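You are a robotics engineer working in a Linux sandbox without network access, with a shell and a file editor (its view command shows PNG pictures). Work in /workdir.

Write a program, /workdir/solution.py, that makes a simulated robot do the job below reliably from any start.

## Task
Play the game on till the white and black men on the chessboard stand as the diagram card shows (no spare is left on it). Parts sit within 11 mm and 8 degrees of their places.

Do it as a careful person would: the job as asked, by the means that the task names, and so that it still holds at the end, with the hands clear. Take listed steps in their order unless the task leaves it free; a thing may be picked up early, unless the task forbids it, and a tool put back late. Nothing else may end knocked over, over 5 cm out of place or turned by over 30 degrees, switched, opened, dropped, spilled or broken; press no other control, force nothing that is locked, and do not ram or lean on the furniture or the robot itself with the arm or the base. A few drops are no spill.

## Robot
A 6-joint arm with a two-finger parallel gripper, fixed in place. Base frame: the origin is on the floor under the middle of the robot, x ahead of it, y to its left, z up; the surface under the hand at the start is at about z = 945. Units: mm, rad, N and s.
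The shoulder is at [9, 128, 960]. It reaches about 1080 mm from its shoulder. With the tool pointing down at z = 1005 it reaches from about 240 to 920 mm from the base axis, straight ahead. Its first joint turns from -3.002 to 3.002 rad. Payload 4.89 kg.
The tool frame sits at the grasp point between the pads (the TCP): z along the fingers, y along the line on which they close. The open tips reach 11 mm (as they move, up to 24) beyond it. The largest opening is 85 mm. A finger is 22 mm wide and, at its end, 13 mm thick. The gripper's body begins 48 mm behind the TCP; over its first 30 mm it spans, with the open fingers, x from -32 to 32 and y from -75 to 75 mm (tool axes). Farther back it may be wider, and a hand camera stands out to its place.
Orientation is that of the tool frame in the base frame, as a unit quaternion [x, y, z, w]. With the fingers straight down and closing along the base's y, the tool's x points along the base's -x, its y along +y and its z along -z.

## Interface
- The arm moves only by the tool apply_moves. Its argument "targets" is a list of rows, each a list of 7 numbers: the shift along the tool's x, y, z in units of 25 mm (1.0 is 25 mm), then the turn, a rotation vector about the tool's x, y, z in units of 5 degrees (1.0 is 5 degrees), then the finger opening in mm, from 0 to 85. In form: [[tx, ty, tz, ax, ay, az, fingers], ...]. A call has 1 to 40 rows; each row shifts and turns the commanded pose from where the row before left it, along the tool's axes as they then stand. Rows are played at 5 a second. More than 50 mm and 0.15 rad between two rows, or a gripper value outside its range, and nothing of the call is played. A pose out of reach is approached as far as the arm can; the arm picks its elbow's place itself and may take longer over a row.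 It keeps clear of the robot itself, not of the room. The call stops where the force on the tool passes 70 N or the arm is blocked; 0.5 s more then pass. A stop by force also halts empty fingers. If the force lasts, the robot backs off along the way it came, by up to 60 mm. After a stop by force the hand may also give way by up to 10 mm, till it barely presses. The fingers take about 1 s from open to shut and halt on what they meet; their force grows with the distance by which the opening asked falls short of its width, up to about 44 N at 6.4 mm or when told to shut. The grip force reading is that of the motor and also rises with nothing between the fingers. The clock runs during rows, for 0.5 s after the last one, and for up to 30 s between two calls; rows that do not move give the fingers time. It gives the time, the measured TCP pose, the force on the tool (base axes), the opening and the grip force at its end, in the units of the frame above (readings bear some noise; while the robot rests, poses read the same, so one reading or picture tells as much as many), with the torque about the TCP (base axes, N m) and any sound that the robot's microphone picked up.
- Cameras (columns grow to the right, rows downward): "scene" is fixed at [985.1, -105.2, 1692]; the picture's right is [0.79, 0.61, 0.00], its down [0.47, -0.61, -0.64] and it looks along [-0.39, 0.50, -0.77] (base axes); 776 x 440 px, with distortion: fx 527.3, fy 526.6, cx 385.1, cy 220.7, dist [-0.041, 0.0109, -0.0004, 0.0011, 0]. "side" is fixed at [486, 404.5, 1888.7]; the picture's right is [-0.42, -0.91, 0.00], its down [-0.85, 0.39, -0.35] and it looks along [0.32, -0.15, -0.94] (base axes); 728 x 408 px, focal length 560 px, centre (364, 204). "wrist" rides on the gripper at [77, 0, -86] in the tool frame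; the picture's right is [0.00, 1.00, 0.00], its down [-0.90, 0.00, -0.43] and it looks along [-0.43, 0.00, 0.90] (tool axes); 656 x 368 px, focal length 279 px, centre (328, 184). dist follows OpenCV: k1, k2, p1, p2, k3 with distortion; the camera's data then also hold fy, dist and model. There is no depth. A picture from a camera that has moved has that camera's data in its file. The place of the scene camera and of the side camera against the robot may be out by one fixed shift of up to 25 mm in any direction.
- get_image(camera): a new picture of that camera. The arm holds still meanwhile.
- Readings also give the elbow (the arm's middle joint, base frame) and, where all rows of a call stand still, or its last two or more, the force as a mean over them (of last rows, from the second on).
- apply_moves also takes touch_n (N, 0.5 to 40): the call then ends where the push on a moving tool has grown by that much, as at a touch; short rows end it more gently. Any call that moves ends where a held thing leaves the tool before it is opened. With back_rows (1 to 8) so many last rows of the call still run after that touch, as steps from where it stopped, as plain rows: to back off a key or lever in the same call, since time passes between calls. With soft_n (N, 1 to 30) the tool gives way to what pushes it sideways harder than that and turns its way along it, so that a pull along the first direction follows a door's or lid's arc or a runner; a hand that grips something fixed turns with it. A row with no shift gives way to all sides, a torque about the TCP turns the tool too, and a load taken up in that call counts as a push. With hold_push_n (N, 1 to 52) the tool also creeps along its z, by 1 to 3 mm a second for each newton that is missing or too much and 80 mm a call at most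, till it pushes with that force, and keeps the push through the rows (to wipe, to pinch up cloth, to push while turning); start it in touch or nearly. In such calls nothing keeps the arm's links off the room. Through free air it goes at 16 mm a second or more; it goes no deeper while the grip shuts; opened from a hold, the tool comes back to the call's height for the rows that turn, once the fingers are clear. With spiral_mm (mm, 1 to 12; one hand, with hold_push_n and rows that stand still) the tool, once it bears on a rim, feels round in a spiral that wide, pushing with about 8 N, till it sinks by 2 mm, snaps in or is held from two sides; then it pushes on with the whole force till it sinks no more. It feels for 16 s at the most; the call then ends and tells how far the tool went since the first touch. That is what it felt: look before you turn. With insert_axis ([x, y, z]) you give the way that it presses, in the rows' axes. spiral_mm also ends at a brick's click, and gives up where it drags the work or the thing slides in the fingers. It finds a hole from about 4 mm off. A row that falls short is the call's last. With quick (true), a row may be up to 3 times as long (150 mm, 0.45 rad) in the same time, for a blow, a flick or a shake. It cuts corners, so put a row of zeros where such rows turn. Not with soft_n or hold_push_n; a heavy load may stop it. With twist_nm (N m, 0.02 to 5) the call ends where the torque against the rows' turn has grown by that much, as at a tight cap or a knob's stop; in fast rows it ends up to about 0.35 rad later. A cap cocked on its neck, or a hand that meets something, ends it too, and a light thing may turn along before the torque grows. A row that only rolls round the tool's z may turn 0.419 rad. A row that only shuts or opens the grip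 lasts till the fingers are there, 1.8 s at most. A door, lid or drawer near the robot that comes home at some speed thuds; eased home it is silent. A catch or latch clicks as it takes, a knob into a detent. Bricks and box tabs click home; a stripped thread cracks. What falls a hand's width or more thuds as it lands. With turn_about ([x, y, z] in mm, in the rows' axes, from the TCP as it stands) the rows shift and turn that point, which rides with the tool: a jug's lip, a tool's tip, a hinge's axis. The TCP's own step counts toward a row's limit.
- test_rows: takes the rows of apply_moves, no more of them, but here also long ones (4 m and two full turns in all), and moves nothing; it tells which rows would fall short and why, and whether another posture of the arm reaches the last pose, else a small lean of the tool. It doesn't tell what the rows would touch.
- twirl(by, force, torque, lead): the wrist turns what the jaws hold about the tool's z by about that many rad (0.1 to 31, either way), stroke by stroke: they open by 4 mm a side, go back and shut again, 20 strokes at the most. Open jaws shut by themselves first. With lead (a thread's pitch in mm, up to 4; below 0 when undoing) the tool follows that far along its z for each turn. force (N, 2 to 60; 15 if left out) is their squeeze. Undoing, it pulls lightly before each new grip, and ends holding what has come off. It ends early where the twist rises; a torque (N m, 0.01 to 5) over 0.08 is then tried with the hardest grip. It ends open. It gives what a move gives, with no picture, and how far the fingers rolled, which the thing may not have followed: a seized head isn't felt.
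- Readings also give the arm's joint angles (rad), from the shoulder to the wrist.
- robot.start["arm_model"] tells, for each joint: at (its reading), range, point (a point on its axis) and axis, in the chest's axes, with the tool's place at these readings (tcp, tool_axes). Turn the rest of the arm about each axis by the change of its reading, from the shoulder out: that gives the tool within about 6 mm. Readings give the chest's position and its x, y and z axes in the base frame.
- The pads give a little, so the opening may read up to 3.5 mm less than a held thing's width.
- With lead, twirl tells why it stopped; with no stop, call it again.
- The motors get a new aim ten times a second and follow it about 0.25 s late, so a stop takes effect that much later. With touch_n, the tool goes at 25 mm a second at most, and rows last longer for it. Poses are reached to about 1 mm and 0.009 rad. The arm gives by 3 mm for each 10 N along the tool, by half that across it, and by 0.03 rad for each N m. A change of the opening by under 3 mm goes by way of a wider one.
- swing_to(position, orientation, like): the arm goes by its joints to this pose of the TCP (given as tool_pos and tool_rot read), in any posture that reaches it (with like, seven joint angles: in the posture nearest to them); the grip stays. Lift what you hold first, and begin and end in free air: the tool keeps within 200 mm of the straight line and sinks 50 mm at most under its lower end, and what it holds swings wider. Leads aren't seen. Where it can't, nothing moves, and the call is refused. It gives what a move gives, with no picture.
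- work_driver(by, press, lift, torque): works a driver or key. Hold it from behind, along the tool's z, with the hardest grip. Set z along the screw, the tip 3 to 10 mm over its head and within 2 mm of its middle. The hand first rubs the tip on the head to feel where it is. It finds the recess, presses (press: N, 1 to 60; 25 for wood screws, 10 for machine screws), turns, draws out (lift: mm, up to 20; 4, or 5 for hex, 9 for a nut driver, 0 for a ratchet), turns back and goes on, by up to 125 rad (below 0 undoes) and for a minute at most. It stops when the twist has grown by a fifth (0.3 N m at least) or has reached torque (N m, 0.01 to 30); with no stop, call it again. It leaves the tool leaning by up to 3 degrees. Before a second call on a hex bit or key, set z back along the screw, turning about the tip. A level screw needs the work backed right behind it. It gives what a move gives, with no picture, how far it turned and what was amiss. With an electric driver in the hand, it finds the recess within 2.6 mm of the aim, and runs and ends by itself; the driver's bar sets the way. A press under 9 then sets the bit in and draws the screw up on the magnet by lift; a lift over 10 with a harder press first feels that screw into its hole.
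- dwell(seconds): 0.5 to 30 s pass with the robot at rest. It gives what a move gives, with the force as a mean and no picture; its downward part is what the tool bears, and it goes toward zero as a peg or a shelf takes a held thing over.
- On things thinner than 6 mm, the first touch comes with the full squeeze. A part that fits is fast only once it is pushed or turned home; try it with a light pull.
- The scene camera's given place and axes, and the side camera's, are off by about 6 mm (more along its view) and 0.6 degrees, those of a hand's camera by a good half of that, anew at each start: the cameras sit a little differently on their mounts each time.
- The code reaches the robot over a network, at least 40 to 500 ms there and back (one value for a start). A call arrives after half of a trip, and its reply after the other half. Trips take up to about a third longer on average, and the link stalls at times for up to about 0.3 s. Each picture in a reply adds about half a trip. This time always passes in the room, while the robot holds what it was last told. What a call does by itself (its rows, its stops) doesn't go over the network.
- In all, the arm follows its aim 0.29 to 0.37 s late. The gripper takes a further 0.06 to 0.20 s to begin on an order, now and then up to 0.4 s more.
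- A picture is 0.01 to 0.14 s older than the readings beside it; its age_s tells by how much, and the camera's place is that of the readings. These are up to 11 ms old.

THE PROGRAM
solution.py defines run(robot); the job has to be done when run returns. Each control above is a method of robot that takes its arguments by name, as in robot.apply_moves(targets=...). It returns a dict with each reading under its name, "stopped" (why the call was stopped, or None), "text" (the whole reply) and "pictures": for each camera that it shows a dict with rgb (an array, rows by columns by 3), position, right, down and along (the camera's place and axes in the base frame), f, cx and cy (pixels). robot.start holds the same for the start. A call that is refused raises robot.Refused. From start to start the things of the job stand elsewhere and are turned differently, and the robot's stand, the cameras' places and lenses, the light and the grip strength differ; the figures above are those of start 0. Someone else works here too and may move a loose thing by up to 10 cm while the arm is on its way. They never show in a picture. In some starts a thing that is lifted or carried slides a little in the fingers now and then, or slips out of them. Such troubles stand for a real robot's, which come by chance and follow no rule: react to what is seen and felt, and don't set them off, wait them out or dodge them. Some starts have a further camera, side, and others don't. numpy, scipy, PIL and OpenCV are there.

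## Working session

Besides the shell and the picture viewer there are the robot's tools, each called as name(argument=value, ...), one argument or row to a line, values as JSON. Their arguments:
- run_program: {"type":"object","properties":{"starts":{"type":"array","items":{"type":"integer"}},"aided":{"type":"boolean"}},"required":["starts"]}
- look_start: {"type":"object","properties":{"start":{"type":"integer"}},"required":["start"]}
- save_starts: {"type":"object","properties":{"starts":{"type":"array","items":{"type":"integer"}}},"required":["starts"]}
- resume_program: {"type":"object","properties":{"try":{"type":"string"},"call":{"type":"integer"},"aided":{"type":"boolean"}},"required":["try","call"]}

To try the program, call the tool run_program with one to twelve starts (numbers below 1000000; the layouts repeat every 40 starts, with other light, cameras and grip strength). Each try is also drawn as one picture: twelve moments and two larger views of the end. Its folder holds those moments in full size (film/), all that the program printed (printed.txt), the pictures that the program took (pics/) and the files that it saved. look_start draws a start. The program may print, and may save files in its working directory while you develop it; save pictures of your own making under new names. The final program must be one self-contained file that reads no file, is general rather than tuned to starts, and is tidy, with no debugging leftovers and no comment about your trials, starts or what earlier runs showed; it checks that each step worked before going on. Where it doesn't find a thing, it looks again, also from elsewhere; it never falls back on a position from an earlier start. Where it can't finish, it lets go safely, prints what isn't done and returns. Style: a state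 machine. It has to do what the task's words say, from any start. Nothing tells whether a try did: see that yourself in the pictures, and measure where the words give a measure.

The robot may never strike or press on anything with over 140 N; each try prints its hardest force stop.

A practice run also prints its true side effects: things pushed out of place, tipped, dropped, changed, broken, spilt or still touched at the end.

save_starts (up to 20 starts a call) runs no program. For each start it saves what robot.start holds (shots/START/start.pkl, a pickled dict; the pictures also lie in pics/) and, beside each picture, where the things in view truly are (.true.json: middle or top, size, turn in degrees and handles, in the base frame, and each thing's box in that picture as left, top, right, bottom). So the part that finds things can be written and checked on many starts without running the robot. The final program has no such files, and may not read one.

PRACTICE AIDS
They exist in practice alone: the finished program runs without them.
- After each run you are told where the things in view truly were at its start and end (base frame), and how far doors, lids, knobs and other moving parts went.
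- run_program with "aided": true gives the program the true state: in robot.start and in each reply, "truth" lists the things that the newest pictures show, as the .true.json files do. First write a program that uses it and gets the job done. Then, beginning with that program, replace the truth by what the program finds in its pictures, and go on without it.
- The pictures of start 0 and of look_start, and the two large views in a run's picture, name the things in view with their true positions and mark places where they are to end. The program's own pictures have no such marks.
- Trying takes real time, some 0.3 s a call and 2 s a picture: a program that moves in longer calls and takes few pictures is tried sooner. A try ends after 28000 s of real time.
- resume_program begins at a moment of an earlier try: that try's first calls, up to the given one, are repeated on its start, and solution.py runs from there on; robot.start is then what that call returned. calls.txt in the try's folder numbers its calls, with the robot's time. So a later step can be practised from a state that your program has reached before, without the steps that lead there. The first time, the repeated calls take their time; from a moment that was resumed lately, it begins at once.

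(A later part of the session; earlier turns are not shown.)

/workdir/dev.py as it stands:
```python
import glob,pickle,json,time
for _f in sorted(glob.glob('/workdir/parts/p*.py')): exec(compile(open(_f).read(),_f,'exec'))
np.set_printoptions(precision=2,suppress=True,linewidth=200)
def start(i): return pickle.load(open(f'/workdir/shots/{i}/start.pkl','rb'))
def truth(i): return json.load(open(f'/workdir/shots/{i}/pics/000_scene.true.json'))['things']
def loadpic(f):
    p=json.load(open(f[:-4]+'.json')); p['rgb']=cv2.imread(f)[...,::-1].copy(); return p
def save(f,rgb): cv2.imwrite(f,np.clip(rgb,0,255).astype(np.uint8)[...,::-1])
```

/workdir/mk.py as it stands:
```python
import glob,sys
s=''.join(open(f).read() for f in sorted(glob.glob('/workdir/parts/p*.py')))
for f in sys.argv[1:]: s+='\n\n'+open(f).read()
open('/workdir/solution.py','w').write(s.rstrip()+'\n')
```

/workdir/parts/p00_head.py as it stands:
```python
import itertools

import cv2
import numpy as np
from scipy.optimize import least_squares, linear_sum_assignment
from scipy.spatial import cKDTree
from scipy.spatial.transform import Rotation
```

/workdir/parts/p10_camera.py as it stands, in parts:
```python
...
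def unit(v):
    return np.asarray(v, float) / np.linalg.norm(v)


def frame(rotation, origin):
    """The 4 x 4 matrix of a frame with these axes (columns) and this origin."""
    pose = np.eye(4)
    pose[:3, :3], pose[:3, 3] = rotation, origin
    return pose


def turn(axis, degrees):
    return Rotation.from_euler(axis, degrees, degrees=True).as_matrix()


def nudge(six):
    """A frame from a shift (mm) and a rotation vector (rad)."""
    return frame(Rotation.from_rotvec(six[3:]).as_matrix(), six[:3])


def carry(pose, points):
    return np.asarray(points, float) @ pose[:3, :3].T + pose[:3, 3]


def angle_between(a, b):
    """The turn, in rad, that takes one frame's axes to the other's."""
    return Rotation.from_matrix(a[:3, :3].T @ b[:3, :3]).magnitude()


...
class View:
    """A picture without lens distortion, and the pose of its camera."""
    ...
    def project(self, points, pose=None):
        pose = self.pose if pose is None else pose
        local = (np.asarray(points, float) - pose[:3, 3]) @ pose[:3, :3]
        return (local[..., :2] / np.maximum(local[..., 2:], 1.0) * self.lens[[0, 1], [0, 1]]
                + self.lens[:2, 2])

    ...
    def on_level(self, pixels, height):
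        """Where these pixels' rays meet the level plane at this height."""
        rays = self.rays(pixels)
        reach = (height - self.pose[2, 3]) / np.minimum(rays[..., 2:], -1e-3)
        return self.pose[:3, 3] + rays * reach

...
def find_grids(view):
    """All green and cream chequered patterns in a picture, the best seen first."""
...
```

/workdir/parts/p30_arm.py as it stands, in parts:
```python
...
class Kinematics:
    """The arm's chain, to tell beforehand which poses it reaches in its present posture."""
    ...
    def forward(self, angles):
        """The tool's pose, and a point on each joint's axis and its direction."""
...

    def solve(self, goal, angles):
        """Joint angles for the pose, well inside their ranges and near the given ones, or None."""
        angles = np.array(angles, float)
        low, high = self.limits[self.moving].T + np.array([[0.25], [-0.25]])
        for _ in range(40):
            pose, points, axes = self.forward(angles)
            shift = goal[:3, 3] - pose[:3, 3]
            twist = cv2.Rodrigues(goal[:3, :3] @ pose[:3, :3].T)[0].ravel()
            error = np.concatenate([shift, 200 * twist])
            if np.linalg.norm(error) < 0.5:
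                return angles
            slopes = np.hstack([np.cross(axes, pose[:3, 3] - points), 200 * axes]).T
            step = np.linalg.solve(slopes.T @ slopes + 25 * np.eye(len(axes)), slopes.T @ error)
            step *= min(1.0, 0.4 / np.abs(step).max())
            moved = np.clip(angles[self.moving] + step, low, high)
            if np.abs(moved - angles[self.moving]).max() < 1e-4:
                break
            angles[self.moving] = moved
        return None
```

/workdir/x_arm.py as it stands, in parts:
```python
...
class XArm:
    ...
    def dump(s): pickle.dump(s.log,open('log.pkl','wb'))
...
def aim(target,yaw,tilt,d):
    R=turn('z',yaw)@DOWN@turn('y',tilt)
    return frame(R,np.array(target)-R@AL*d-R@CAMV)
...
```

run_program(
  starts=[12,13,18,19,20,23,42,54],
  aided=true,
)

```text
start 12: the program ran to its end; ended at 164 s after 87 calls; force stops 0; side effects: none; picture: runs/007_start12/film.png
truly, at the start (base frame, mm): chess rook middle [481.0, 184.0, 999.0], turned -163.0 degrees; chess knight middle [508.0, 159.0, 1001.0], turned 105.0 degrees; chess bishop middle [539.0, 129.0, 1002.0], turned 136.0 degrees; chess queen middle [566.0, 103.0, 1006.0], turned -141.0 degrees; chess king middle [594.0, 77.0, 1011.0], turned -92.0 degrees; chess bishop middle [622.0, 48.0, 1002.0], turned 36.0 degrees; chess rook middle [678.0, -6.0, 999.0], turned -115.0 degrees; chess pawn middle [509.0, 213.0, 993.0], turned -119.0 degrees; chess pawn middle [538.0, 184.0, 993.0], turned 139.0 degrees; chess pawn middle [565.0, 158.0, 993.0], turned -47.0 degrees; chess pawn middle [651.0, 75.0, 993.0], turned 146.0 degrees; chess pawn middle [677.0, 49.0, 993.0], turned 45.0 degrees; chess pawn middle [706.0, 22.0, 993.0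], turned -180.0 degrees; chess knight middle [678.0, 104.0, 1001.0], turned 15.0 degrees; chess pawn middle [649.0, 187.0, 993.0], turned -71.0 degrees; chess pawn middle [676.0, 159.0, 993.0], turned 13.0 degrees
truly, at the end (base frame, mm): chess rook middle [481.0, 184.0, 999.0], turned -163.0 degrees; chess knight middle [592.0, 189.0, 1001.0], turned 104.0 degrees; chess bishop middle [539.0, 129.0, 1002.0], turned 136.0 degrees; chess queen middle [566.0, 103.0, 1006.0], turned -141.0 degrees; chess king middle [650.0, 22.0, 1011.0], turned -92.0 degrees; chess bishop middle [621.0, 103.0, 1002.0], turned 34.0 degrees; chess rook middle [621.0, 49.0, 999.0], turned -115.0 degrees; chess pawn middle [509.0, 213.0, 993.0], turned -119.0 degrees; chess pawn middle [538.0, 184.0, 993.0], turned 139.0 degrees; chess pawn middle [565.0, 158.0, 993.0], turned -47.0 degrees; chess pawn middle [651.0, 75.0, 993.0], turned 146.0 degrees; chess pawn middle [677.0, 49.0, 993.0], turned 45.0 degrees; chess pawn middle [706.0, 22.0, 993.0], turned -180.0 degrees; chess knight middle [678.0, 104.0, 1001.0], turned 15.0 degrees; chess pawn middle [649.0, 187.0, 993.0], turned -71.0 degrees; chess pawn middle [676.0, 159.0, 993.0], turned 13.0 degrees

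start 13: the program ran to its end; ended at 188 s after 87 calls; force stops 0; side effects: none; picture: runs/007_start13/film.png
truly, at the start (base frame, mm): chess rook middle [481.0, 184.0, 999.0], turned -163.0 degrees; chess knight middle [508.0, 159.0, 1001.0], turned 105.0 degrees; chess bishop middle [539.0, 129.0, 1002.0], turned 136.0 degrees; chess queen middle [566.0, 103.0, 1006.0], turned -141.0 degrees; chess king middle [594.0, 77.0, 1011.0], turned -92.0 degrees; chess bishop middle [622.0, 48.0, 1002.0], turned 36.0 degrees; chess rook middle [678.0, -6.0, 999.0], turned -115.0 degrees; chess pawn middle [509.0, 213.0, 993.0], turned -119.0 degrees; chess pawn middle [538.0, 184.0, 993.0], turned 139.0 degrees; chess pawn middle [565.0, 158.0, 993.0], turned -47.0 degrees; chess pawn middle [651.0, 75.0, 993.0], turned 146.0 degrees; chess pawn middle [677.0, 49.0, 993.0], turned 45.0 degrees; chess pawn middle [706.0, 22.0, 993.0], turned -180.0 degrees; chess knight middle [678.0, 104.0, 1001.0], turned 15.0 degrees; chess pawn middle [649.0, 187.0, 993.0], turned -71.0 degrees; chess pawn middle [676.0, 159.0, 993.0], turned 13.0 degrees
truly, at the end (base frame, mm): chess rook middle [481.0, 184.0, 999.0], turned -163.0 degrees; chess knight middle [592.0, 189.0, 1001.0], turned 105.0 degrees; chess bishop middle [539.0, 129.0, 1002.0], turned 136.0 degrees; chess queen middle [566.0, 103.0, 1006.0], turned -141.0 degrees; chess king middle [650.0, 20.0, 1011.0], turned -92.0 degrees; chess bishop middle [621.0, 103.0, 1002.0], turned 36.0 degrees; chess rook middle [620.0, 48.0, 999.0], turned -115.0 degrees; chess pawn middle [509.0, 213.0, 993.0], turned -119.0 degrees; chess pawn middle [538.0, 184.0, 993.0], turned 139.0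 degrees; chess pawn middle [565.0, 158.0, 993.0], turned -47.0 degrees; chess pawn middle [651.0, 75.0, 993.0], turned 146.0 degrees; chess pawn middle [677.0, 49.0, 993.0], turned 45.0 degrees; chess pawn middle [706.0, 22.0, 993.0], turned -180.0 degrees; chess knight middle [678.0, 104.0, 1001.0], turned 15.0 degrees; chess pawn middle [649.0, 187.0, 993.0], turned -71.0 degrees; chess pawn middle [676.0, 159.0, 993.0], turned 13.0 degrees

start 18: the program ran to its end; ended at 167 s after 87 calls; force stops 0; side effects: none; picture: runs/007_start18/film.png
truly, at the start (base frame, mm): chess rook middle [481.0, 184.0, 999.0], turned -163.0 degrees; chess knight middle [508.0, 159.0, 1001.0], turned 105.0 degrees; chess bishop middle [539.0, 129.0, 1002.0], turned 136.0 degrees; chess queen middle [566.0, 103.0, 1006.0], turned -141.0 degrees; chess king middle [594.0, 77.0, 1011.0], turned -92.0 degrees; chess bishop middle [622.0, 49.0, 1002.0], turned 36.0 degrees; chess rook middle [678.0, -5.0, 999.0], turned -115.0 degrees; chess pawn middle [509.0, 213.0, 993.0], turned -119.0 degrees; chess pawn middle [538.0, 184.0, 993.0], turned 139.0 degrees; chess pawn middle [565.0, 158.0, 993.0], turned -47.0 degrees; chess pawn middle [651.0, 75.0, 993.0], turned 146.0 degrees; chess pawn middle [677.0, 49.0, 993.0], turned 45.0 degrees; chess pawn middle [706.0, 22.0, 993.0], turned -180.0 degrees; chess knight middle [678.0, 104.0, 1001.0], turned 15.0 degrees; chess pawn middle [649.0, 187.0, 993.0], turned -71.0 degrees; chess pawn middle [676.0, 159.0, 993.0], turned 13.0 degrees
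truly, at the end (base frame, mm): chess rook middle [481.0, 184.0, 999.0], turned -163.0 degrees; chess knight middle [592.0, 189.0, 1001.0], turned 105.0 degrees; chess bishop middle [539.0, 129.0, 1002.0], turned 136.0 degrees; chess queen middle [566.0, 103.0, 1006.0], turned -141.0 degrees; chess king middle [651.0, 22.0, 1011.0], turned -91.0 degrees; chess bishop middle [621.0, 104.0, 1002.0], turned 36.0 degrees; chess rook middle [622.0, 48.0, 999.0], turned -115.0 degrees; chess pawn middle [509.0, 213.0, 993.0], turned -119.0 degrees; chess pawn middle [538.0, 184.0, 993.0], turned 139.0 degrees; chess pawn middle [565.0, 158.0, 993.0], turned -47.0 degrees; chess pawn middle [651.0, 75.0, 993.0], turned 146.0 degrees; chess pawn middle [677.0, 49.0, 993.0], turned 45.0 degrees; chess pawn middle [706.0, 22.0, 993.0], turned -180.0 degrees; chess knight middle [678.0, 104.0, 1001.0], turned 15.0 degrees; chess pawn middle [649.0, 187.0, 993.0], turned -71.0 degrees; chess pawn middle [676.0, 159.0, 993.0], turned 13.0 degrees

start 19: the program ran to its end; ended at 170 s after 87 calls; force stops 0; side effects: none; picture: runs/007_start19/film.png
truly, at the start (base frame, mm): chess rook middle [446.0, 148.0, 999.0], turned -163.0 degrees; chess knight middle [473.0, 124.0, 1001.0], turned 105.0 degrees; chess bishop middle [503.0, 94.0, 1002.0], turned 136.0 degrees; chess queen middle [530.0, 68.0, 1006.0], turned -141.0 degrees; chess king middle [558.0, 41.0, 1011.0], turned -92.0 degrees; chess bishop middle [587.0, 13.0, 1002.0], turned 36.0 degrees; chess rook middle [643.0, -41.0, 999.0], turned -115.0 degrees; chess pawn middle [474.0, 178.0, 993.0], turned -119.0 degrees; chess pawn middle [502.0, 149.0, 993.0], turned 139.0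 degrees; chess pawn middle [530.0, 122.0, 993.0], turned -47.0 degrees; chess pawn middle [616.0, 40.0, 993.0], turned 146.0 degrees; chess pawn middle [641.0, 14.0, 993.0], turned 45.0 degrees; chess pawn middle [670.0, -14.0, 993.0], turned -180.0 degrees; chess knight middle [643.0, 68.0, 1001.0], turned 15.0 degrees; chess pawn middle [613.0, 151.0, 993.0], turned -71.0 degrees; chess pawn middle [641.0, 123.0, 993.0], turned 13.0 degrees
truly, at the end (base frame, mm): chess rook middle [446.0, 148.0, 999.0], turned -163.0 degrees; chess knight middle [557.0, 153.0, 1001.0], turned 104.0 degrees; chess bishop middle [503.0, 94.0, 1002.0], turned 136.0 degrees; chess queen middle [530.0, 68.0, 1006.0], turned -141.0 degrees; chess king middle [615.0, -14.0, 1011.0], turned -92.0 degrees; chess bishop middle [586.0, 68.0, 1002.0], turned 26.0 degrees; chess rook middle [586.0, 15.0, 999.0], turned -115.0 degrees; chess pawn middle [474.0, 178.0, 993.0], turned -119.0 degrees; chess pawn middle [502.0, 149.0, 993.0], turned 139.0 degrees; chess pawn middle [530.0, 122.0, 993.0], turned -47.0 degrees; chess pawn middle [616.0, 40.0, 993.0], turned 146.0 degrees; chess pawn middle [641.0, 14.0, 993.0], turned 45.0 degrees; chess pawn middle [670.0, -14.0, 993.0], turned -180.0 degrees; chess knight middle [643.0, 68.0, 1001.0], turned 15.0 degrees; chess pawn middle [613.0, 151.0, 993.0], turned -71.0 degrees; chess pawn middle [641.0, 123.0, 993.0], turned 13.0 degrees

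start 20: the program ran to its end; ended at 170 s after 87 calls; force stops 0; side effects: none; picture: runs/007_start20/film.png
truly, at the start (base frame, mm): chess rook middle [481.0, 113.0, 999.0], turned -163.0 degrees; chess knight middle [508.0, 88.0, 1001.0], turned 105.0 degrees; chess bishop middle [539.0, 59.0, 1002.0], turned 136.0 degrees; chess queen middle [566.0, 33.0, 1006.0], turned -141.0 degrees; chess king middle [594.0, 6.0, 1011.0], turned -92.0 degrees; chess bishop middle [622.0, -22.0, 1002.0], turned 36.0 degrees; chess rook middle [678.0, -76.0, 999.0], turned -115.0 degrees; chess pawn middle [509.0, 143.0, 993.0], turned -119.0 degrees; chess pawn middle [538.0, 114.0, 993.0], turned 139.0 degrees; chess pawn middle [565.0, 87.0, 993.0], turned -47.0 degrees; chess pawn middle [651.0, 5.0, 993.0], turned 146.0 degrees; chess pawn middle [677.0, -21.0, 993.0], turned 45.0 degrees; chess pawn middle [706.0, -49.0, 993.0], turned -180.0 degrees; chess knight middle [678.0, 33.0, 1001.0], turned 15.0 degrees; chess pawn middle [649.0, 116.0, 993.0], turned -71.0 degrees; chess pawn middle [676.0, 88.0, 993.0], turned 13.0 degrees
truly, at the end (base frame, mm): chess rook middle [481.0, 113.0, 999.0], turned -163.0 degrees; chess knight middle [591.0, 119.0, 1001.0], turned 104.0 degrees; chess bishop middle [539.0, 59.0, 1002.0], turned 136.0 degrees; chess queen middle [566.0, 33.0, 1006.0], turned -141.0 degrees; chess king middle [650.0, -50.0, 1011.0], turned -92.0 degrees; chess bishop middle [621.0, 33.0, 1002.0], turned 36.0 degrees; chess rook middle [623.0, -21.0, 999.0], turned -115.0 degrees; chess pawn middle [509.0, 143.0, 993.0], turned -119.0 degrees; chess pawn middle [538.0, 114.0, 993.0], turned 139.0 degrees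; chess pawn middle [565.0, 87.0, 993.0], turned -47.0 degrees; chess pawn middle [651.0, 5.0, 993.0], turned 146.0 degrees; chess pawn middle [677.0, -21.0, 993.0], turned 45.0 degrees; chess pawn middle [706.0, -49.0, 993.0], turned -180.0 degrees; chess knight middle [678.0, 33.0, 1001.0], turned 15.0 degrees; chess pawn middle [649.0, 116.0, 993.0], turned -71.0 degrees; chess pawn middle [676.0, 88.0, 993.0], turned 13.0 degrees

start 23: the program ran to its end; ended at 191 s after 87 calls; force stops 0; side effects: none; picture: runs/007_start23/film.png
truly, at the start (base frame, mm): chess rook middle [446.0, 290.0, 999.0], turned -163.0 degrees; chess knight middle [473.0, 265.0, 1001.0], turned 105.0 degrees; chess bishop middle [503.0, 235.0, 1002.0], turned 136.0 degrees; chess queen middle [530.0, 209.0, 1006.0], turned -141.0 degrees; chess king middle [558.0, 183.0, 1011.0], turned -92.0 degrees; chess bishop middle [587.0, 155.0, 1002.0], turned 36.0 degrees; chess rook middle [643.0, 101.0, 999.0], turned -115.0 degrees; chess pawn middle [474.0, 319.0, 993.0], turned -119.0 degrees; chess pawn middle [502.0, 290.0, 993.0], turned 139.0 degrees; chess pawn middle [530.0, 264.0, 993.0], turned -47.0 degrees; chess pawn middle [616.0, 181.0, 993.0], turned 146.0 degrees; chess pawn middle [641.0, 155.0, 993.0], turned 45.0 degrees; chess pawn middle [670.0, 128.0, 993.0], turned -180.0 degrees; chess knight middle [643.0, 210.0, 1001.0], turned 15.0 degrees; chess pawn middle [613.0, 293.0, 993.0], turned -71.0 degrees; chess pawn middle [641.0, 265.0, 993.0], turned 13.0 degrees
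truly, at the end (base frame, mm): chess rook middle [446.0, 290.0, 999.0], turned -163.0 degrees; chess knight middle [558.0, 292.0, 1001.0], turned 104.0 degrees; chess bishop middle [503.0, 235.0, 1002.0], turned 136.0 degrees; chess queen middle [530.0, 209.0, 1006.0], turned -141.0 degrees; chess king middle [614.0, 128.0, 1011.0], turned -92.0 degrees; chess bishop middle [584.0, 209.0, 1002.0], turned 37.0 degrees; chess rook middle [586.0, 156.0, 999.0], turned -115.0 degrees; chess pawn middle [474.0, 319.0, 993.0], turned -119.0 degrees; chess pawn middle [503.0, 291.0, 993.0], turned 139.0 degrees; chess pawn middle [530.0, 264.0, 993.0], turned -47.0 degrees; chess pawn middle [616.0, 181.0, 993.0], turned 146.0 degrees; chess pawn middle [641.0, 155.0, 993.0], turned 45.0 degrees; chess pawn middle [670.0, 128.0, 993.0], turned -180.0 degrees; chess knight middle [643.0, 210.0, 1001.0], turned 15.0 degrees; chess pawn middle [613.0, 293.0, 993.0], turned -71.0 degrees; chess pawn middle [641.0, 265.0, 993.0], turned 13.0 degrees

start 42: the program ran to its end; ended at 168 s after 87 calls; force stops 0; side effects: none; picture: runs/007_start42/film.png
truly, at the start (base frame, mm): chess rook middle [446.0, 219.0, 999.0], turned -163.0 degrees; chess knight middle [473.0, 195.0, 1001.0], turned 105.0 degrees; chess bishop middle [503.0, 165.0, 1002.0], turned 136.0 degrees; chess queen middle [530.0, 139.0, 1006.0], turned -141.0 degrees; chess king middle [558.0, 112.0, 1011.0], turned -92.0 degrees; chess bishop middle [587.0, 84.0, 1002.0], turned 36.0 degrees; chess rook middle [643.0, 30.0, 999.0], turned -115.0 degrees; chess pawn middle [474.0, 249.0, 993.0], turned -119.0 degrees; chess pawn middle [502.0, 220.0, 993.0], turned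 139.0 degrees; chess pawn middle [530.0, 193.0, 993.0], turned -47.0 degrees; chess pawn middle [616.0, 111.0, 993.0], turned 146.0 degrees; chess pawn middle [641.0, 85.0, 993.0], turned 45.0 degrees; chess pawn middle [670.0, 57.0, 993.0], turned -180.0 degrees; chess knight middle [643.0, 139.0, 1001.0], turned 15.0 degrees; chess pawn middle [613.0, 222.0, 993.0], turned -71.0 degrees; chess pawn middle [641.0, 194.0, 993.0], turned 13.0 degrees
truly, at the end (base frame, mm): chess rook middle [446.0, 219.0, 999.0], turned -163.0 degrees; chess knight middle [556.0, 225.0, 1001.0], turned 105.0 degrees; chess bishop middle [503.0, 165.0, 1002.0], turned 136.0 degrees; chess queen middle [530.0, 139.0, 1006.0], turned -141.0 degrees; chess king middle [614.0, 57.0, 1011.0], turned -92.0 degrees; chess bishop middle [585.0, 139.0, 1002.0], turned 36.0 degrees; chess rook middle [588.0, 84.0, 999.0], turned -116.0 degrees; chess pawn middle [474.0, 249.0, 993.0], turned -119.0 degrees; chess pawn middle [502.0, 220.0, 993.0], turned 139.0 degrees; chess pawn middle [530.0, 193.0, 993.0], turned -47.0 degrees; chess pawn middle [616.0, 111.0, 993.0], turned 146.0 degrees; chess pawn middle [641.0, 85.0, 993.0], turned 45.0 degrees; chess pawn middle [670.0, 57.0, 993.0], turned -180.0 degrees; chess knight middle [643.0, 139.0, 1001.0], turned 15.0 degrees; chess pawn middle [613.0, 222.0, 993.0], turned -71.0 degrees; chess pawn middle [641.0, 194.0, 993.0], turned 13.0 degrees

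start 54: the program ran to its end; ended at 163 s after 87 calls; force stops 0; side effects: none; picture: runs/007_start54/film.png
truly, at the start (base frame, mm): chess rook middle [446.0, 219.0, 999.0], turned -163.0 degrees; chess knight middle [473.0, 194.0, 1001.0], turned 105.0 degrees; chess bishop middle [503.0, 164.0, 1002.0], turned 136.0 degrees; chess queen middle [530.0, 139.0, 1006.0], turned -141.0 degrees; chess king middle [558.0, 112.0, 1011.0], turned -92.0 degrees; chess bishop middle [587.0, 84.0, 1002.0], turned 36.0 degrees; chess rook middle [643.0, 30.0, 999.0], turned -115.0 degrees; chess pawn middle [474.0, 249.0, 993.0], turned -119.0 degrees; chess pawn middle [502.0, 219.0, 993.0], turned 139.0 degrees; chess pawn middle [530.0, 193.0, 993.0], turned -47.0 degrees; chess pawn middle [616.0, 110.0, 993.0], turned 146.0 degrees; chess pawn middle [641.0, 84.0, 993.0], turned 45.0 degrees; chess pawn middle [670.0, 57.0, 993.0], turned -180.0 degrees; chess knight middle [643.0, 139.0, 1001.0], turned 15.0 degrees; chess pawn middle [613.0, 222.0, 993.0], turned -71.0 degrees; chess pawn middle [641.0, 194.0, 993.0], turned 13.0 degrees
truly, at the end (base frame, mm): chess rook middle [446.0, 219.0, 999.0], turned -163.0 degrees; chess knight middle [556.0, 222.0, 1001.0], turned 104.0 degrees; chess bishop middle [503.0, 164.0, 1002.0], turned 136.0 degrees; chess queen middle [530.0, 139.0, 1006.0], turned -141.0 degrees; chess king middle [617.0, 56.0, 1011.0], turned -91.0 degrees; chess bishop middle [587.0, 138.0, 1002.0], turned 35.0 degrees; chess rook middle [585.0, 84.0, 999.0], turned -114.0 degrees; chess pawn middle [474.0, 249.0, 993.0], turned -119.0 degrees; chess pawn middle [502.0, 219.0, 993.0], turned 139.0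 degrees; chess pawn middle [530.0, 193.0, 993.0], turned -47.0 degrees; chess pawn middle [616.0, 110.0, 993.0], turned 146.0 degrees; chess pawn middle [641.0, 84.0, 993.0], turned 45.0 degrees; chess pawn middle [670.0, 57.0, 993.0], turned -180.0 degrees; chess knight middle [643.0, 139.0, 1001.0], turned 15.0 degrees; chess pawn middle [613.0, 222.0, 993.0], turned -71.0 degrees; chess pawn middle [641.0, 194.0, 993.0], turned 13.0 degrees
```

```bash
cd /workdir; for s in 12 13 18 19 20 23 42 54; do echo S$s; grep -E "TRUTH (lift|carry|lower)" runs/007_start$s/out.txt | awk '{printf "%s:%s:%s ",substr($2,1,2),substr($4,1,2),$(NF-2)}'; echo; grep "stopped in" runs/007_start$s/out.txt | grep -o "err \[[^]]*\]" | tr -d ']' | awk '{printf "%s ",$NF}'; echo; done; grep -A14 "MOVE f1" runs/007_start19/out.txt | cut -c1-330;  python3 - <<'E'
from dev import *
ims=[]
for s in (12,13,18,19,20,23):
    log=pickle.load(open(f'runs/007_start{s}/log.pkl','rb')); ims.append(log[-1][1]['rgb'][10:330,130:530])
save('v/a.png',np.vstack([np.hstack(ims[:3]),np.hstack(ims[3:])]))
E
```

```text
S12
li:kn:0 ca:kn:0 lo:kn:0 li:bi:1 ca:bi:0 lo:bi:1 li:ki:1 ca:ki:0 li:ro:1 ca:ro:1 lo:ro:1 
4.5 4.6 4.1 4.5 3.5 3.4 3.6 3.7 
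S13
li:kn:0 ca:kn:0 lo:kn:0 li:bi:0 ca:bi:1 lo:bi:1 li:ki:0 ca:ki:0 li:ro:2 ca:ro:2 lo:ro:2 
4.4 3.8 4. 3.9 4.5 3. 4.2 4.7 
S18
li:kn:0 ca:kn:0 lo:kn:0 li:bi:1 ca:bi:0 lo:bi:0 li:ki:1 ca:ki:1 li:ro:1 ca:ro:1 lo:ro:1 
8.5 3. 2.8 4.5 2.9 4.3 5.1 5.6 
S19
li:kn:0 ca:kn:1 lo:kn:0 li:bi:1 ca:bi:1 lo:bi:1 li:ki:0 ca:ki:0 li:ro:2 ca:ro:2 lo:ro:2 
4.2 3.6 5.3 5.3 3.9 3.8 4.4 5. 
S20
li:kn:0 ca:kn:1 lo:kn:1 li:bi:1 ca:bi:0 lo:bi:0 li:ki:0 ca:ki:0 li:ro:1 ca:ro:1 lo:ro:1 
5.1 5. 3.3 4.2 4.7 3.4 4.3 4.5 
S23
li:kn:1 ca:kn:0 lo:kn:0 li:bi:1 ca:bi:1 lo:bi:0 li:ki:1 ca:ki:0 li:ro:2 ca:ro:1 lo:ro:1 
4.6 4.7 4.6 4.9 2.4 4.8 3.5 5.6 
S42
li:kn:0 ca:kn:0 lo:kn:0 li:bi:1 ca:bi:1 lo:bi:1 li:ki:0 ca:ki:1 li:ro:1 ca:ro:1 lo:ro:1 
5.3 3.8 3. 5.4 5.8 2.8 3.7 3.4 
S54
li:kn:0 ca:kn:0 lo:kn:0 li:bi:0 ca:bi:1 lo:bi:1 li:ki:0 ca:ki:1 li:ro:1 ca:ro:1 lo:ro:1 
2.5 3.3 2.3 3.9 5. 2.4 3.6 2.1 
MOVE f1 e2 bishop yaw 0 clear 7.1 lift 29
go [ 588.21   12.48 1098.  ] err [ 1.49 -0.38 -0.8 ] 0.32 None 71.3 F [0.1, -1.2, 0.6] gap 32.3 0.1
go [ 588.21   12.48 1037.4 ] err [0.19 0.32 1.4 ] 0.51 None 73.4 F [-0.7, -0.6, 0.2] gap 32.3 0.1
  grip 15.9 33.9 [-0.1, -0.4, 0.3] [0.03, -0.01, 0.01]
   TRUTH grip chess bishop [587.0, 13.0, 1003.0] [5.97 0.99] yaw 36.0 tilt 0 [963.0, 1042.0]
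go [ 588.21   12.48 1066.4 ] err [-0.11 -0.28 -0.1 ] 0.41 None 77.0 F [0.3, 0.0, 0.8] gap 15.9 33.7
   TRUTH lift chess bishop [586.0, 12.0, 1030.0] [5.97 0.95] yaw 36.0 tilt 1 [990.0, 1070.0]
go [ 587.12   67.69 1066.4 ] err [-0.02  0.11 -0.8 ] 0.32 None 79.1 F [-0.6, -0.1, 0.0] gap 15.9 33.6
   TRUTH carry chess bishop [586.0, 68.0, 1029.0] [4.97 1.99] yaw 36.0 tilt 1 [989.0, 1069.0]
go [ 587.12   67.69 1047.4 ] err [ 0.18 -0.09  0.2 ] 0.51 None 80.9 F [1.3, -0.5, -0.6] gap 15.9 33.9
   TRUTH lower chess bishop [586.0, 68.0, 1011.0] [4.97 1.99] yaw 36.0 tilt 1 [972.0, 1051.0]
go [ 587.12   67.69 1033.4 ] err [0.88 0.11 5.3 ] 0.49 stopped in row 7: the force on the tool changed by as much as was asked; the commanded pose now lies on the row's line, as far along as the tool got 83.2 F [0.9, 0.4, 0.1] gap 15.6 33.8
   TRUTH touch chess bishop [587.0, 68.0, 1003.0] [4.99 2.  ] yaw 26.0 tilt 0 [963.0, 1042.0]
go [ 587.12   67.69 1098.  ] err [-0.32  0.11 -0.1 ] 0.36 None 86.8 F [0.4, -0.2, -1.1] gap 32.0 0.1
   TRUTH done chess bishop [586.0, 68.0, 1002.0] [4.97 1.99] yaw 26.0 tilt 0 [963.0, 1042.0]
```

View /workdir/v/a.png

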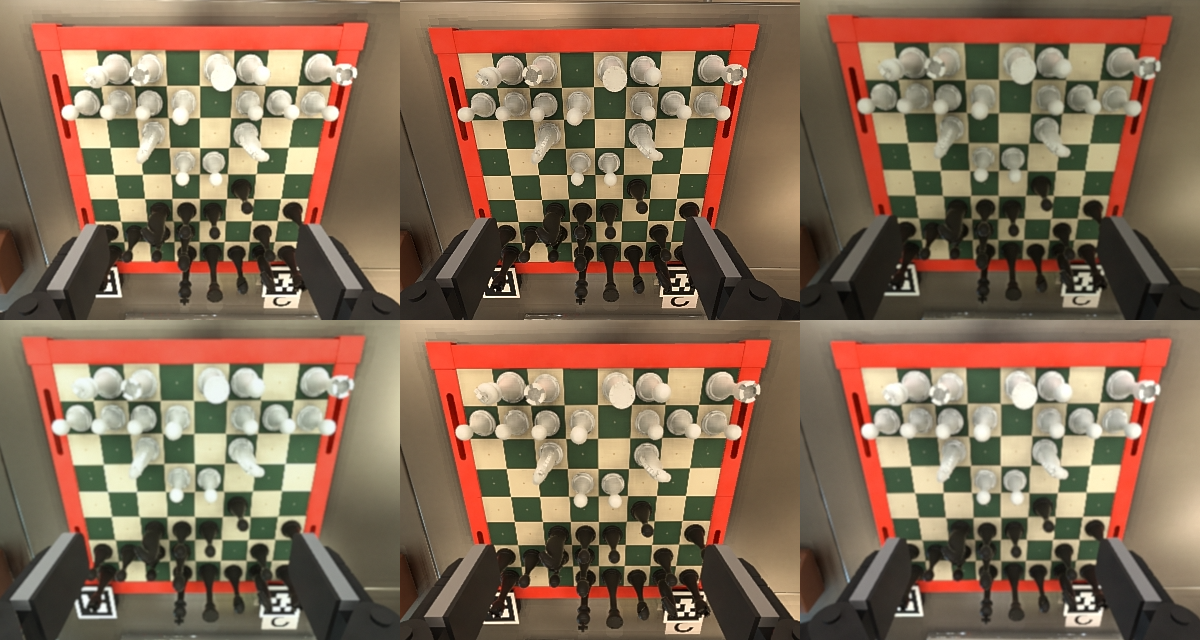

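```bash
cd /workdir; python3 - <<'E'
s=open('parts/p30_arm.py').read()
a=s.index('    def solve(')
s=s[:a]+'''    def solve(self, goal):
        """Joint angles for the pose, well inside their ranges, or None."""
        angles = self.at.copy()
        low, high = self.limits[self.moving].T + np.array([[0.25], [-0.25]])
        roll_range, low[-1], high[-1] = high[-1], -np.inf, np.inf
        for _ in range(40):
            pose, points, axes = self.forward(angles)
            shift = goal[:3, 3] - pose[:3, 3]
            twist = cv2.Rodrigues(goal[:3, :3] @ pose[:3, :3].T)[0].ravel()
            error = np.concatenate([shift, 200 * twist])
            if np.linalg.norm(error) < 0.5:
                angles[-1] = (angles[-1] + np.pi) % (2 * np.pi) - np.pi
                return angles if abs(angles[-1]) < roll_range else None
            slopes = np.hstack([np.cross(axes, pose[:3, 3] - points), 200 * axes]).T
            step = np.linalg.solve(slopes.T @ slopes + 25 * np.eye(len(axes)), slopes.T @ error)
            step *= min(1.0, 0.5 / np.abs(step).max())
            moved = np.clip(angles[self.moving] + step, low, high)
            if np.abs(moved - angles[self.moving]).max() < 1e-4:
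                break
            angles[self.moving] = moved
        return None

    def within_reach(self, pose, pivot, most=40):
        """The pose, leant back toward the robot about the pivot as little as reach demands, or None."""
        level_axis = unit(np.cross([pivot[0], pivot[1], 0], UP))
        for lean in range(0, most + 1, 3):
            rotation = Rotation.from_rotvec(level_axis * np.radians(lean)).as_matrix()
            leant = frame(rotation, pivot - rotation @ pivot) @ pose
            if self.solve(leant) is not None:
                return leant
        return None


class Setback(Exception):
    """A step did not go as planned."""


class Arm:
    """Moves the tool through poses in the base frame and keeps the newest readings."""

    def __init__(self, robot):
        self.robot, self.chain = robot, Kinematics(robot.start)
        self.note(robot.start)
        self.aim, self.opening = self.pose.copy(), min(self.gap, 85.0)

    def note(self, reply):
        self.pose = frame(Rotation.from_quat(reply["tool_rot"]).as_matrix(), reply["tool_pos"])
        self.gap, self.angles = reply["finger_gap"], np.array(reply["joint angles"])
        self.stopped = reply["stopped"]

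    def play(self, poses, **options):
        """One row for each pose. True if the tool came to the last."""
        for first in range(0, len(poses), 40):
            track = [self.aim] + poses[first:first + 40]
            steps = [np.linalg.inv(a) @ b for a, b in zip(track, track[1:])]
            rows = [[*step[:3, 3] / 25, *Rotation.from_matrix(step[:3, :3]).as_rotvec(degrees=True) / 5,
                     self.opening] for step in steps]
            self.note(self.robot.apply_moves(targets=np.array(rows).tolist(), **options))
            if self.stopped or not is_near(self.pose, track[-1], 6, 0.04):
                self.resume_from(track)
                return False
            self.aim = track[-1].copy()
            self.aim[:3, 3] += 0.15 * (self.pose - self.aim)[:3, 3]
        return True

    def resume_from(self, track):
        """After a stop the commanded pose lies on the track, or else where the tool is."""
        fine = [pose for a, b in zip(track, track[1:]) for pose in between(a, b, 0.3, 0.01)]
        nearest = min(fine, key=lambda pose: np.linalg.norm((pose - self.pose)[:3, 3]))
        self.aim = nearest if is_near(nearest, self.pose, 2.5, 0.015) else self.pose.copy()

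    def glide(self, goal, step=30, **options):
        """Straight to the goal, `step` mm a row. True if it got there."""
        return self.play(between(self.aim, goal, step, 0.1), **options)

    def travel(self, goal, floor):
        """To the goal by the joints, with the hand kept above the height `floor` on the way."""
        end = self.chain.solve(goal)
        if end is None:
            raise Setback("a pose is out of reach")
        count = 2 + int(np.abs(end - self.angles).max() / 0.1)
        floor = min(floor, lowest_point(self.aim), lowest_point(goal))
        track = [self.aim]
        for share in np.arange(1, count) / count:
            pose = self.chain.forward(self.angles + share * (end - self.angles))[0]
            pose[2, 3] += max(0.0, floor - lowest_point(pose))
            track += between(track[-1], pose, 45, 0.14)
        if not self.play(track[1:] + between(track[-1], goal, 20, 0.07) + [goal]):
            raise Setback(f"the arm was held up on its way ({self.stopped})")

    def set_fingers(self, opening):
        self.opening = float(opening)
        self.play([self.aim] * 3)

    def view(self, camera="wrist"):
        view = View(self.robot.get_image(camera=camera)["pictures"][camera])
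        view.tool, view.gap = self.pose.copy(), self.gap
        return view


def is_near(a, b, mm, rad):
    return np.linalg.norm((a - b)[:3, 3]) < mm and angle_between(a, b) < rad


def between(start, goal, mm, rad):
    """Poses in even steps of at most that size, ending on the goal."""
    twist = Rotation.from_matrix(start[:3, :3].T @ goal[:3, :3]).as_rotvec()
    shift = (goal - start)[:3, 3]
    count = max(1, int(np.ceil(max(np.linalg.norm(shift) / mm, np.linalg.norm(twist) / rad))))
    return [frame(start[:3, :3] @ cv2.Rodrigues(twist * share)[0], start[:3, 3] + shift * share)
            for share in np.arange(1, count + 1) / count]


def lowest_point(pose):
    return carry(pose, HAND_CORNERS)[:, 2].min()


def hand_axes(heading, pitch=0.0, roll=0.0):
    """Tool axes, fingers down, with the hand's camera looking toward the heading (degrees)."""
    return turn("z", heading) @ np.diag([-1.0, 1.0, -1.0]) @ turn("y", pitch) @ turn("x", roll)


def bearing(vector):
    return np.degrees(np.arctan2(vector[1], vector[0]))


'''
open('parts/p30_arm.py','w').write(s)
E
cat >> parts/p00_head.py <<'E'
UP = np.array([0.0, 0.0, 1.0])
SQUARE = 39.05          # side of a square of the board, mm
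RIM = 22.0              # width of the board's red rim, mm
CARD_SQUARE = 30.5      # side of a square of the diagram, mm
SAFE_HEIGHT = 125.0     # the hand travels at least this far above the board, mm
# Outermost points of the fingers, the body and the camera, in the tool frame.
HAND_CORNERS = np.array([(x, side * y, z) for side in (1, -1) for x, y, z in [
    (11, 14, 25), (-11, 14, 25), (11, 56, 12), (-11, 56, 12), (14, 76, -33), (-14, 76, -33),
    (100, 25, -72), (100, 25, -125), (-68, 25, -78), (-68, 25, -125)]], float)


E
cat > parts/p40_board.py <<'E'
# ---------------------------------------------------------------- the board

def level(pose):
    return frame(turn("z", bearing(pose[:3, 0])), pose[:3, 3])


def lying_grids(view):
    return [grid for grid in find_grids(view) if grid.pose(SQUARE)[2, 2] > 0.95]


class Board:
    """The board's frame (x along the ranks, y along the files) and the true seat of the hand's camera."""

    def __init__(self, pose):
        self.pose, self.seat = level(pose), np.eye(4)

    def camera(self, view):
        return np.linalg.inv(self.pose) @ view.given @ self.seat

    def adopt(self, view):
        """Refer a picture of the hand's camera to the board's frame."""
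        view.pose = self.camera(view)
        return view

    def move_to(self, grids):
        """Take the place on which most of these sightings agree."""
        poses = [level(grid.pose(SQUARE)) for grid in grids]
        poses = [pose @ HALF_TURN if pose[:3, 0] @ self.pose[:3, 0] < 0 else pose for pose in poses]
        self.pose = max(poses, key=lambda a: sum(
            len(grid.nodes) for b, grid in zip(poses, grids) if is_near(a, b, 18, 0.1)))

    def calibrate(self, grids):
        """Fit the board's place and the camera's seat to the crossings. Gives the miss in pixels."""
        nodes = [np.round(self.adopt(grid.view).on_level(grid.pixels, 0) / SQUARE) * SQUARE for grid in grids]
        rough = self.pose

        def misses(x):
            self.pose, self.seat = rough @ nudge([*x[:3], 0, 0, x[3]]), nudge(x[4:])
            seen = [(grid.view.project(points, self.camera(grid.view)) - grid.pixels).ravel()
                    for grid, points in zip(grids, nodes)]
            return np.concatenate(seen + [x[4:7] / 30, x[7:] * 10])

        best = least_squares(misses, np.zeros(10), loss="soft_l1", f_scale=0.3, x_scale="jac").x
        return np.median(np.abs(misses(best)))


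E
echo 'HALF_TURN = np.diag([-1.0, -1.0, 1.0, 1.0])' >> parts/p00_head.py
cat > x3.py <<'E'
import pickle
np.set_printoptions(precision=2,suppress=True,linewidth=200)
def print(*a): open('out.txt','a').write(' '.join(str(x) for x in a)+'\n')
def run(robot):
    arm=Arm(robot); log=[]
    views=[View(p) for p in robot.start['pictures'].values()]
    eye=np.linalg.inv(arm.pose)@View(robot.start['pictures']['wrist']).given
    grids=[g for v in views for g in find_grids(v)]
    flat=[g for g in grids if g.pose(SQUARE)[2,2]>0.95]; cards=[g for g in grids if g.pose(SQUARE)[2,2]<0.8]
    board=Board(max(flat,key=lambda g:len(g.nodes)).pose(SQUARE))
    def look(name,target,heading,pitch,d):
        R=hand_axes(heading,pitch); pose=frame(R,target-R@(eye[:3,3]+d*eye[:3,2]))
        p2=arm.chain.within_reach(pose,target)
        if p2 is None: print(name,'unreachable'); return
        arm.travel(p2,board.pose[2,3]+SAFE_HEIGHT); v=arm.view(); log.append((name,v.__dict__.copy()))
        print(name,'lean',round(np.degrees(angle_between(pose,p2))),'low',round(lowest_point(p2)-963),'err',(arm.pose-p2)[:3,3],round(np.degrees(angle_between(arm.pose,p2)),2),arm.angles)
        return v
    gs=[]
    for k,(out,h,p,d) in enumerate([(0,0,10,380),(30,-75,0,340),(80,0,-15,300),(30,70,0,340),(-30,130,0,330),(-60,-20,20,310)]):
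        c=board.pose[:3,3]; r=unit([c[0],c[1],0])
        v=look(f'b{k}',c+out*r,bearing(r)+h,p,d)
        if v is not None: gs+=lying_grids(v)[:1]
        if k==0: board.move_to(gs)
    board.move_to(gs); print('miss',board.calibrate(gs),board.pose[:3,3],bearing(board.pose[:3,0]),board.seat[:3,3],[len(g.nodes) for g in gs])
    if cards:
        card=max(cards,key=lambda g:len(g.nodes)).pose(CARD_SQUARE)
        for d in (330,250):
            n=card[:3,2]; right=unit(np.cross(UP,n)); down=np.degrees(np.arcsin(n[2]))
            v=look(f'c{d}',card[:3,3]+right*45+UP*30,bearing(-n),down+5-64.4,d)
            if v is None: continue
            v.pose=v.given@board.seat; g=[g for g in find_grids(v) if g.pose(SQUARE)[2,2]<0.8]
            if g: card=g[0].pose(CARD_SQUARE); print(card[:3,3])
    pickle.dump((log,board.pose,board.seat),open('log.pkl','wb'))
E
python3 mk.py x3.py
```

```text
(no output)
```

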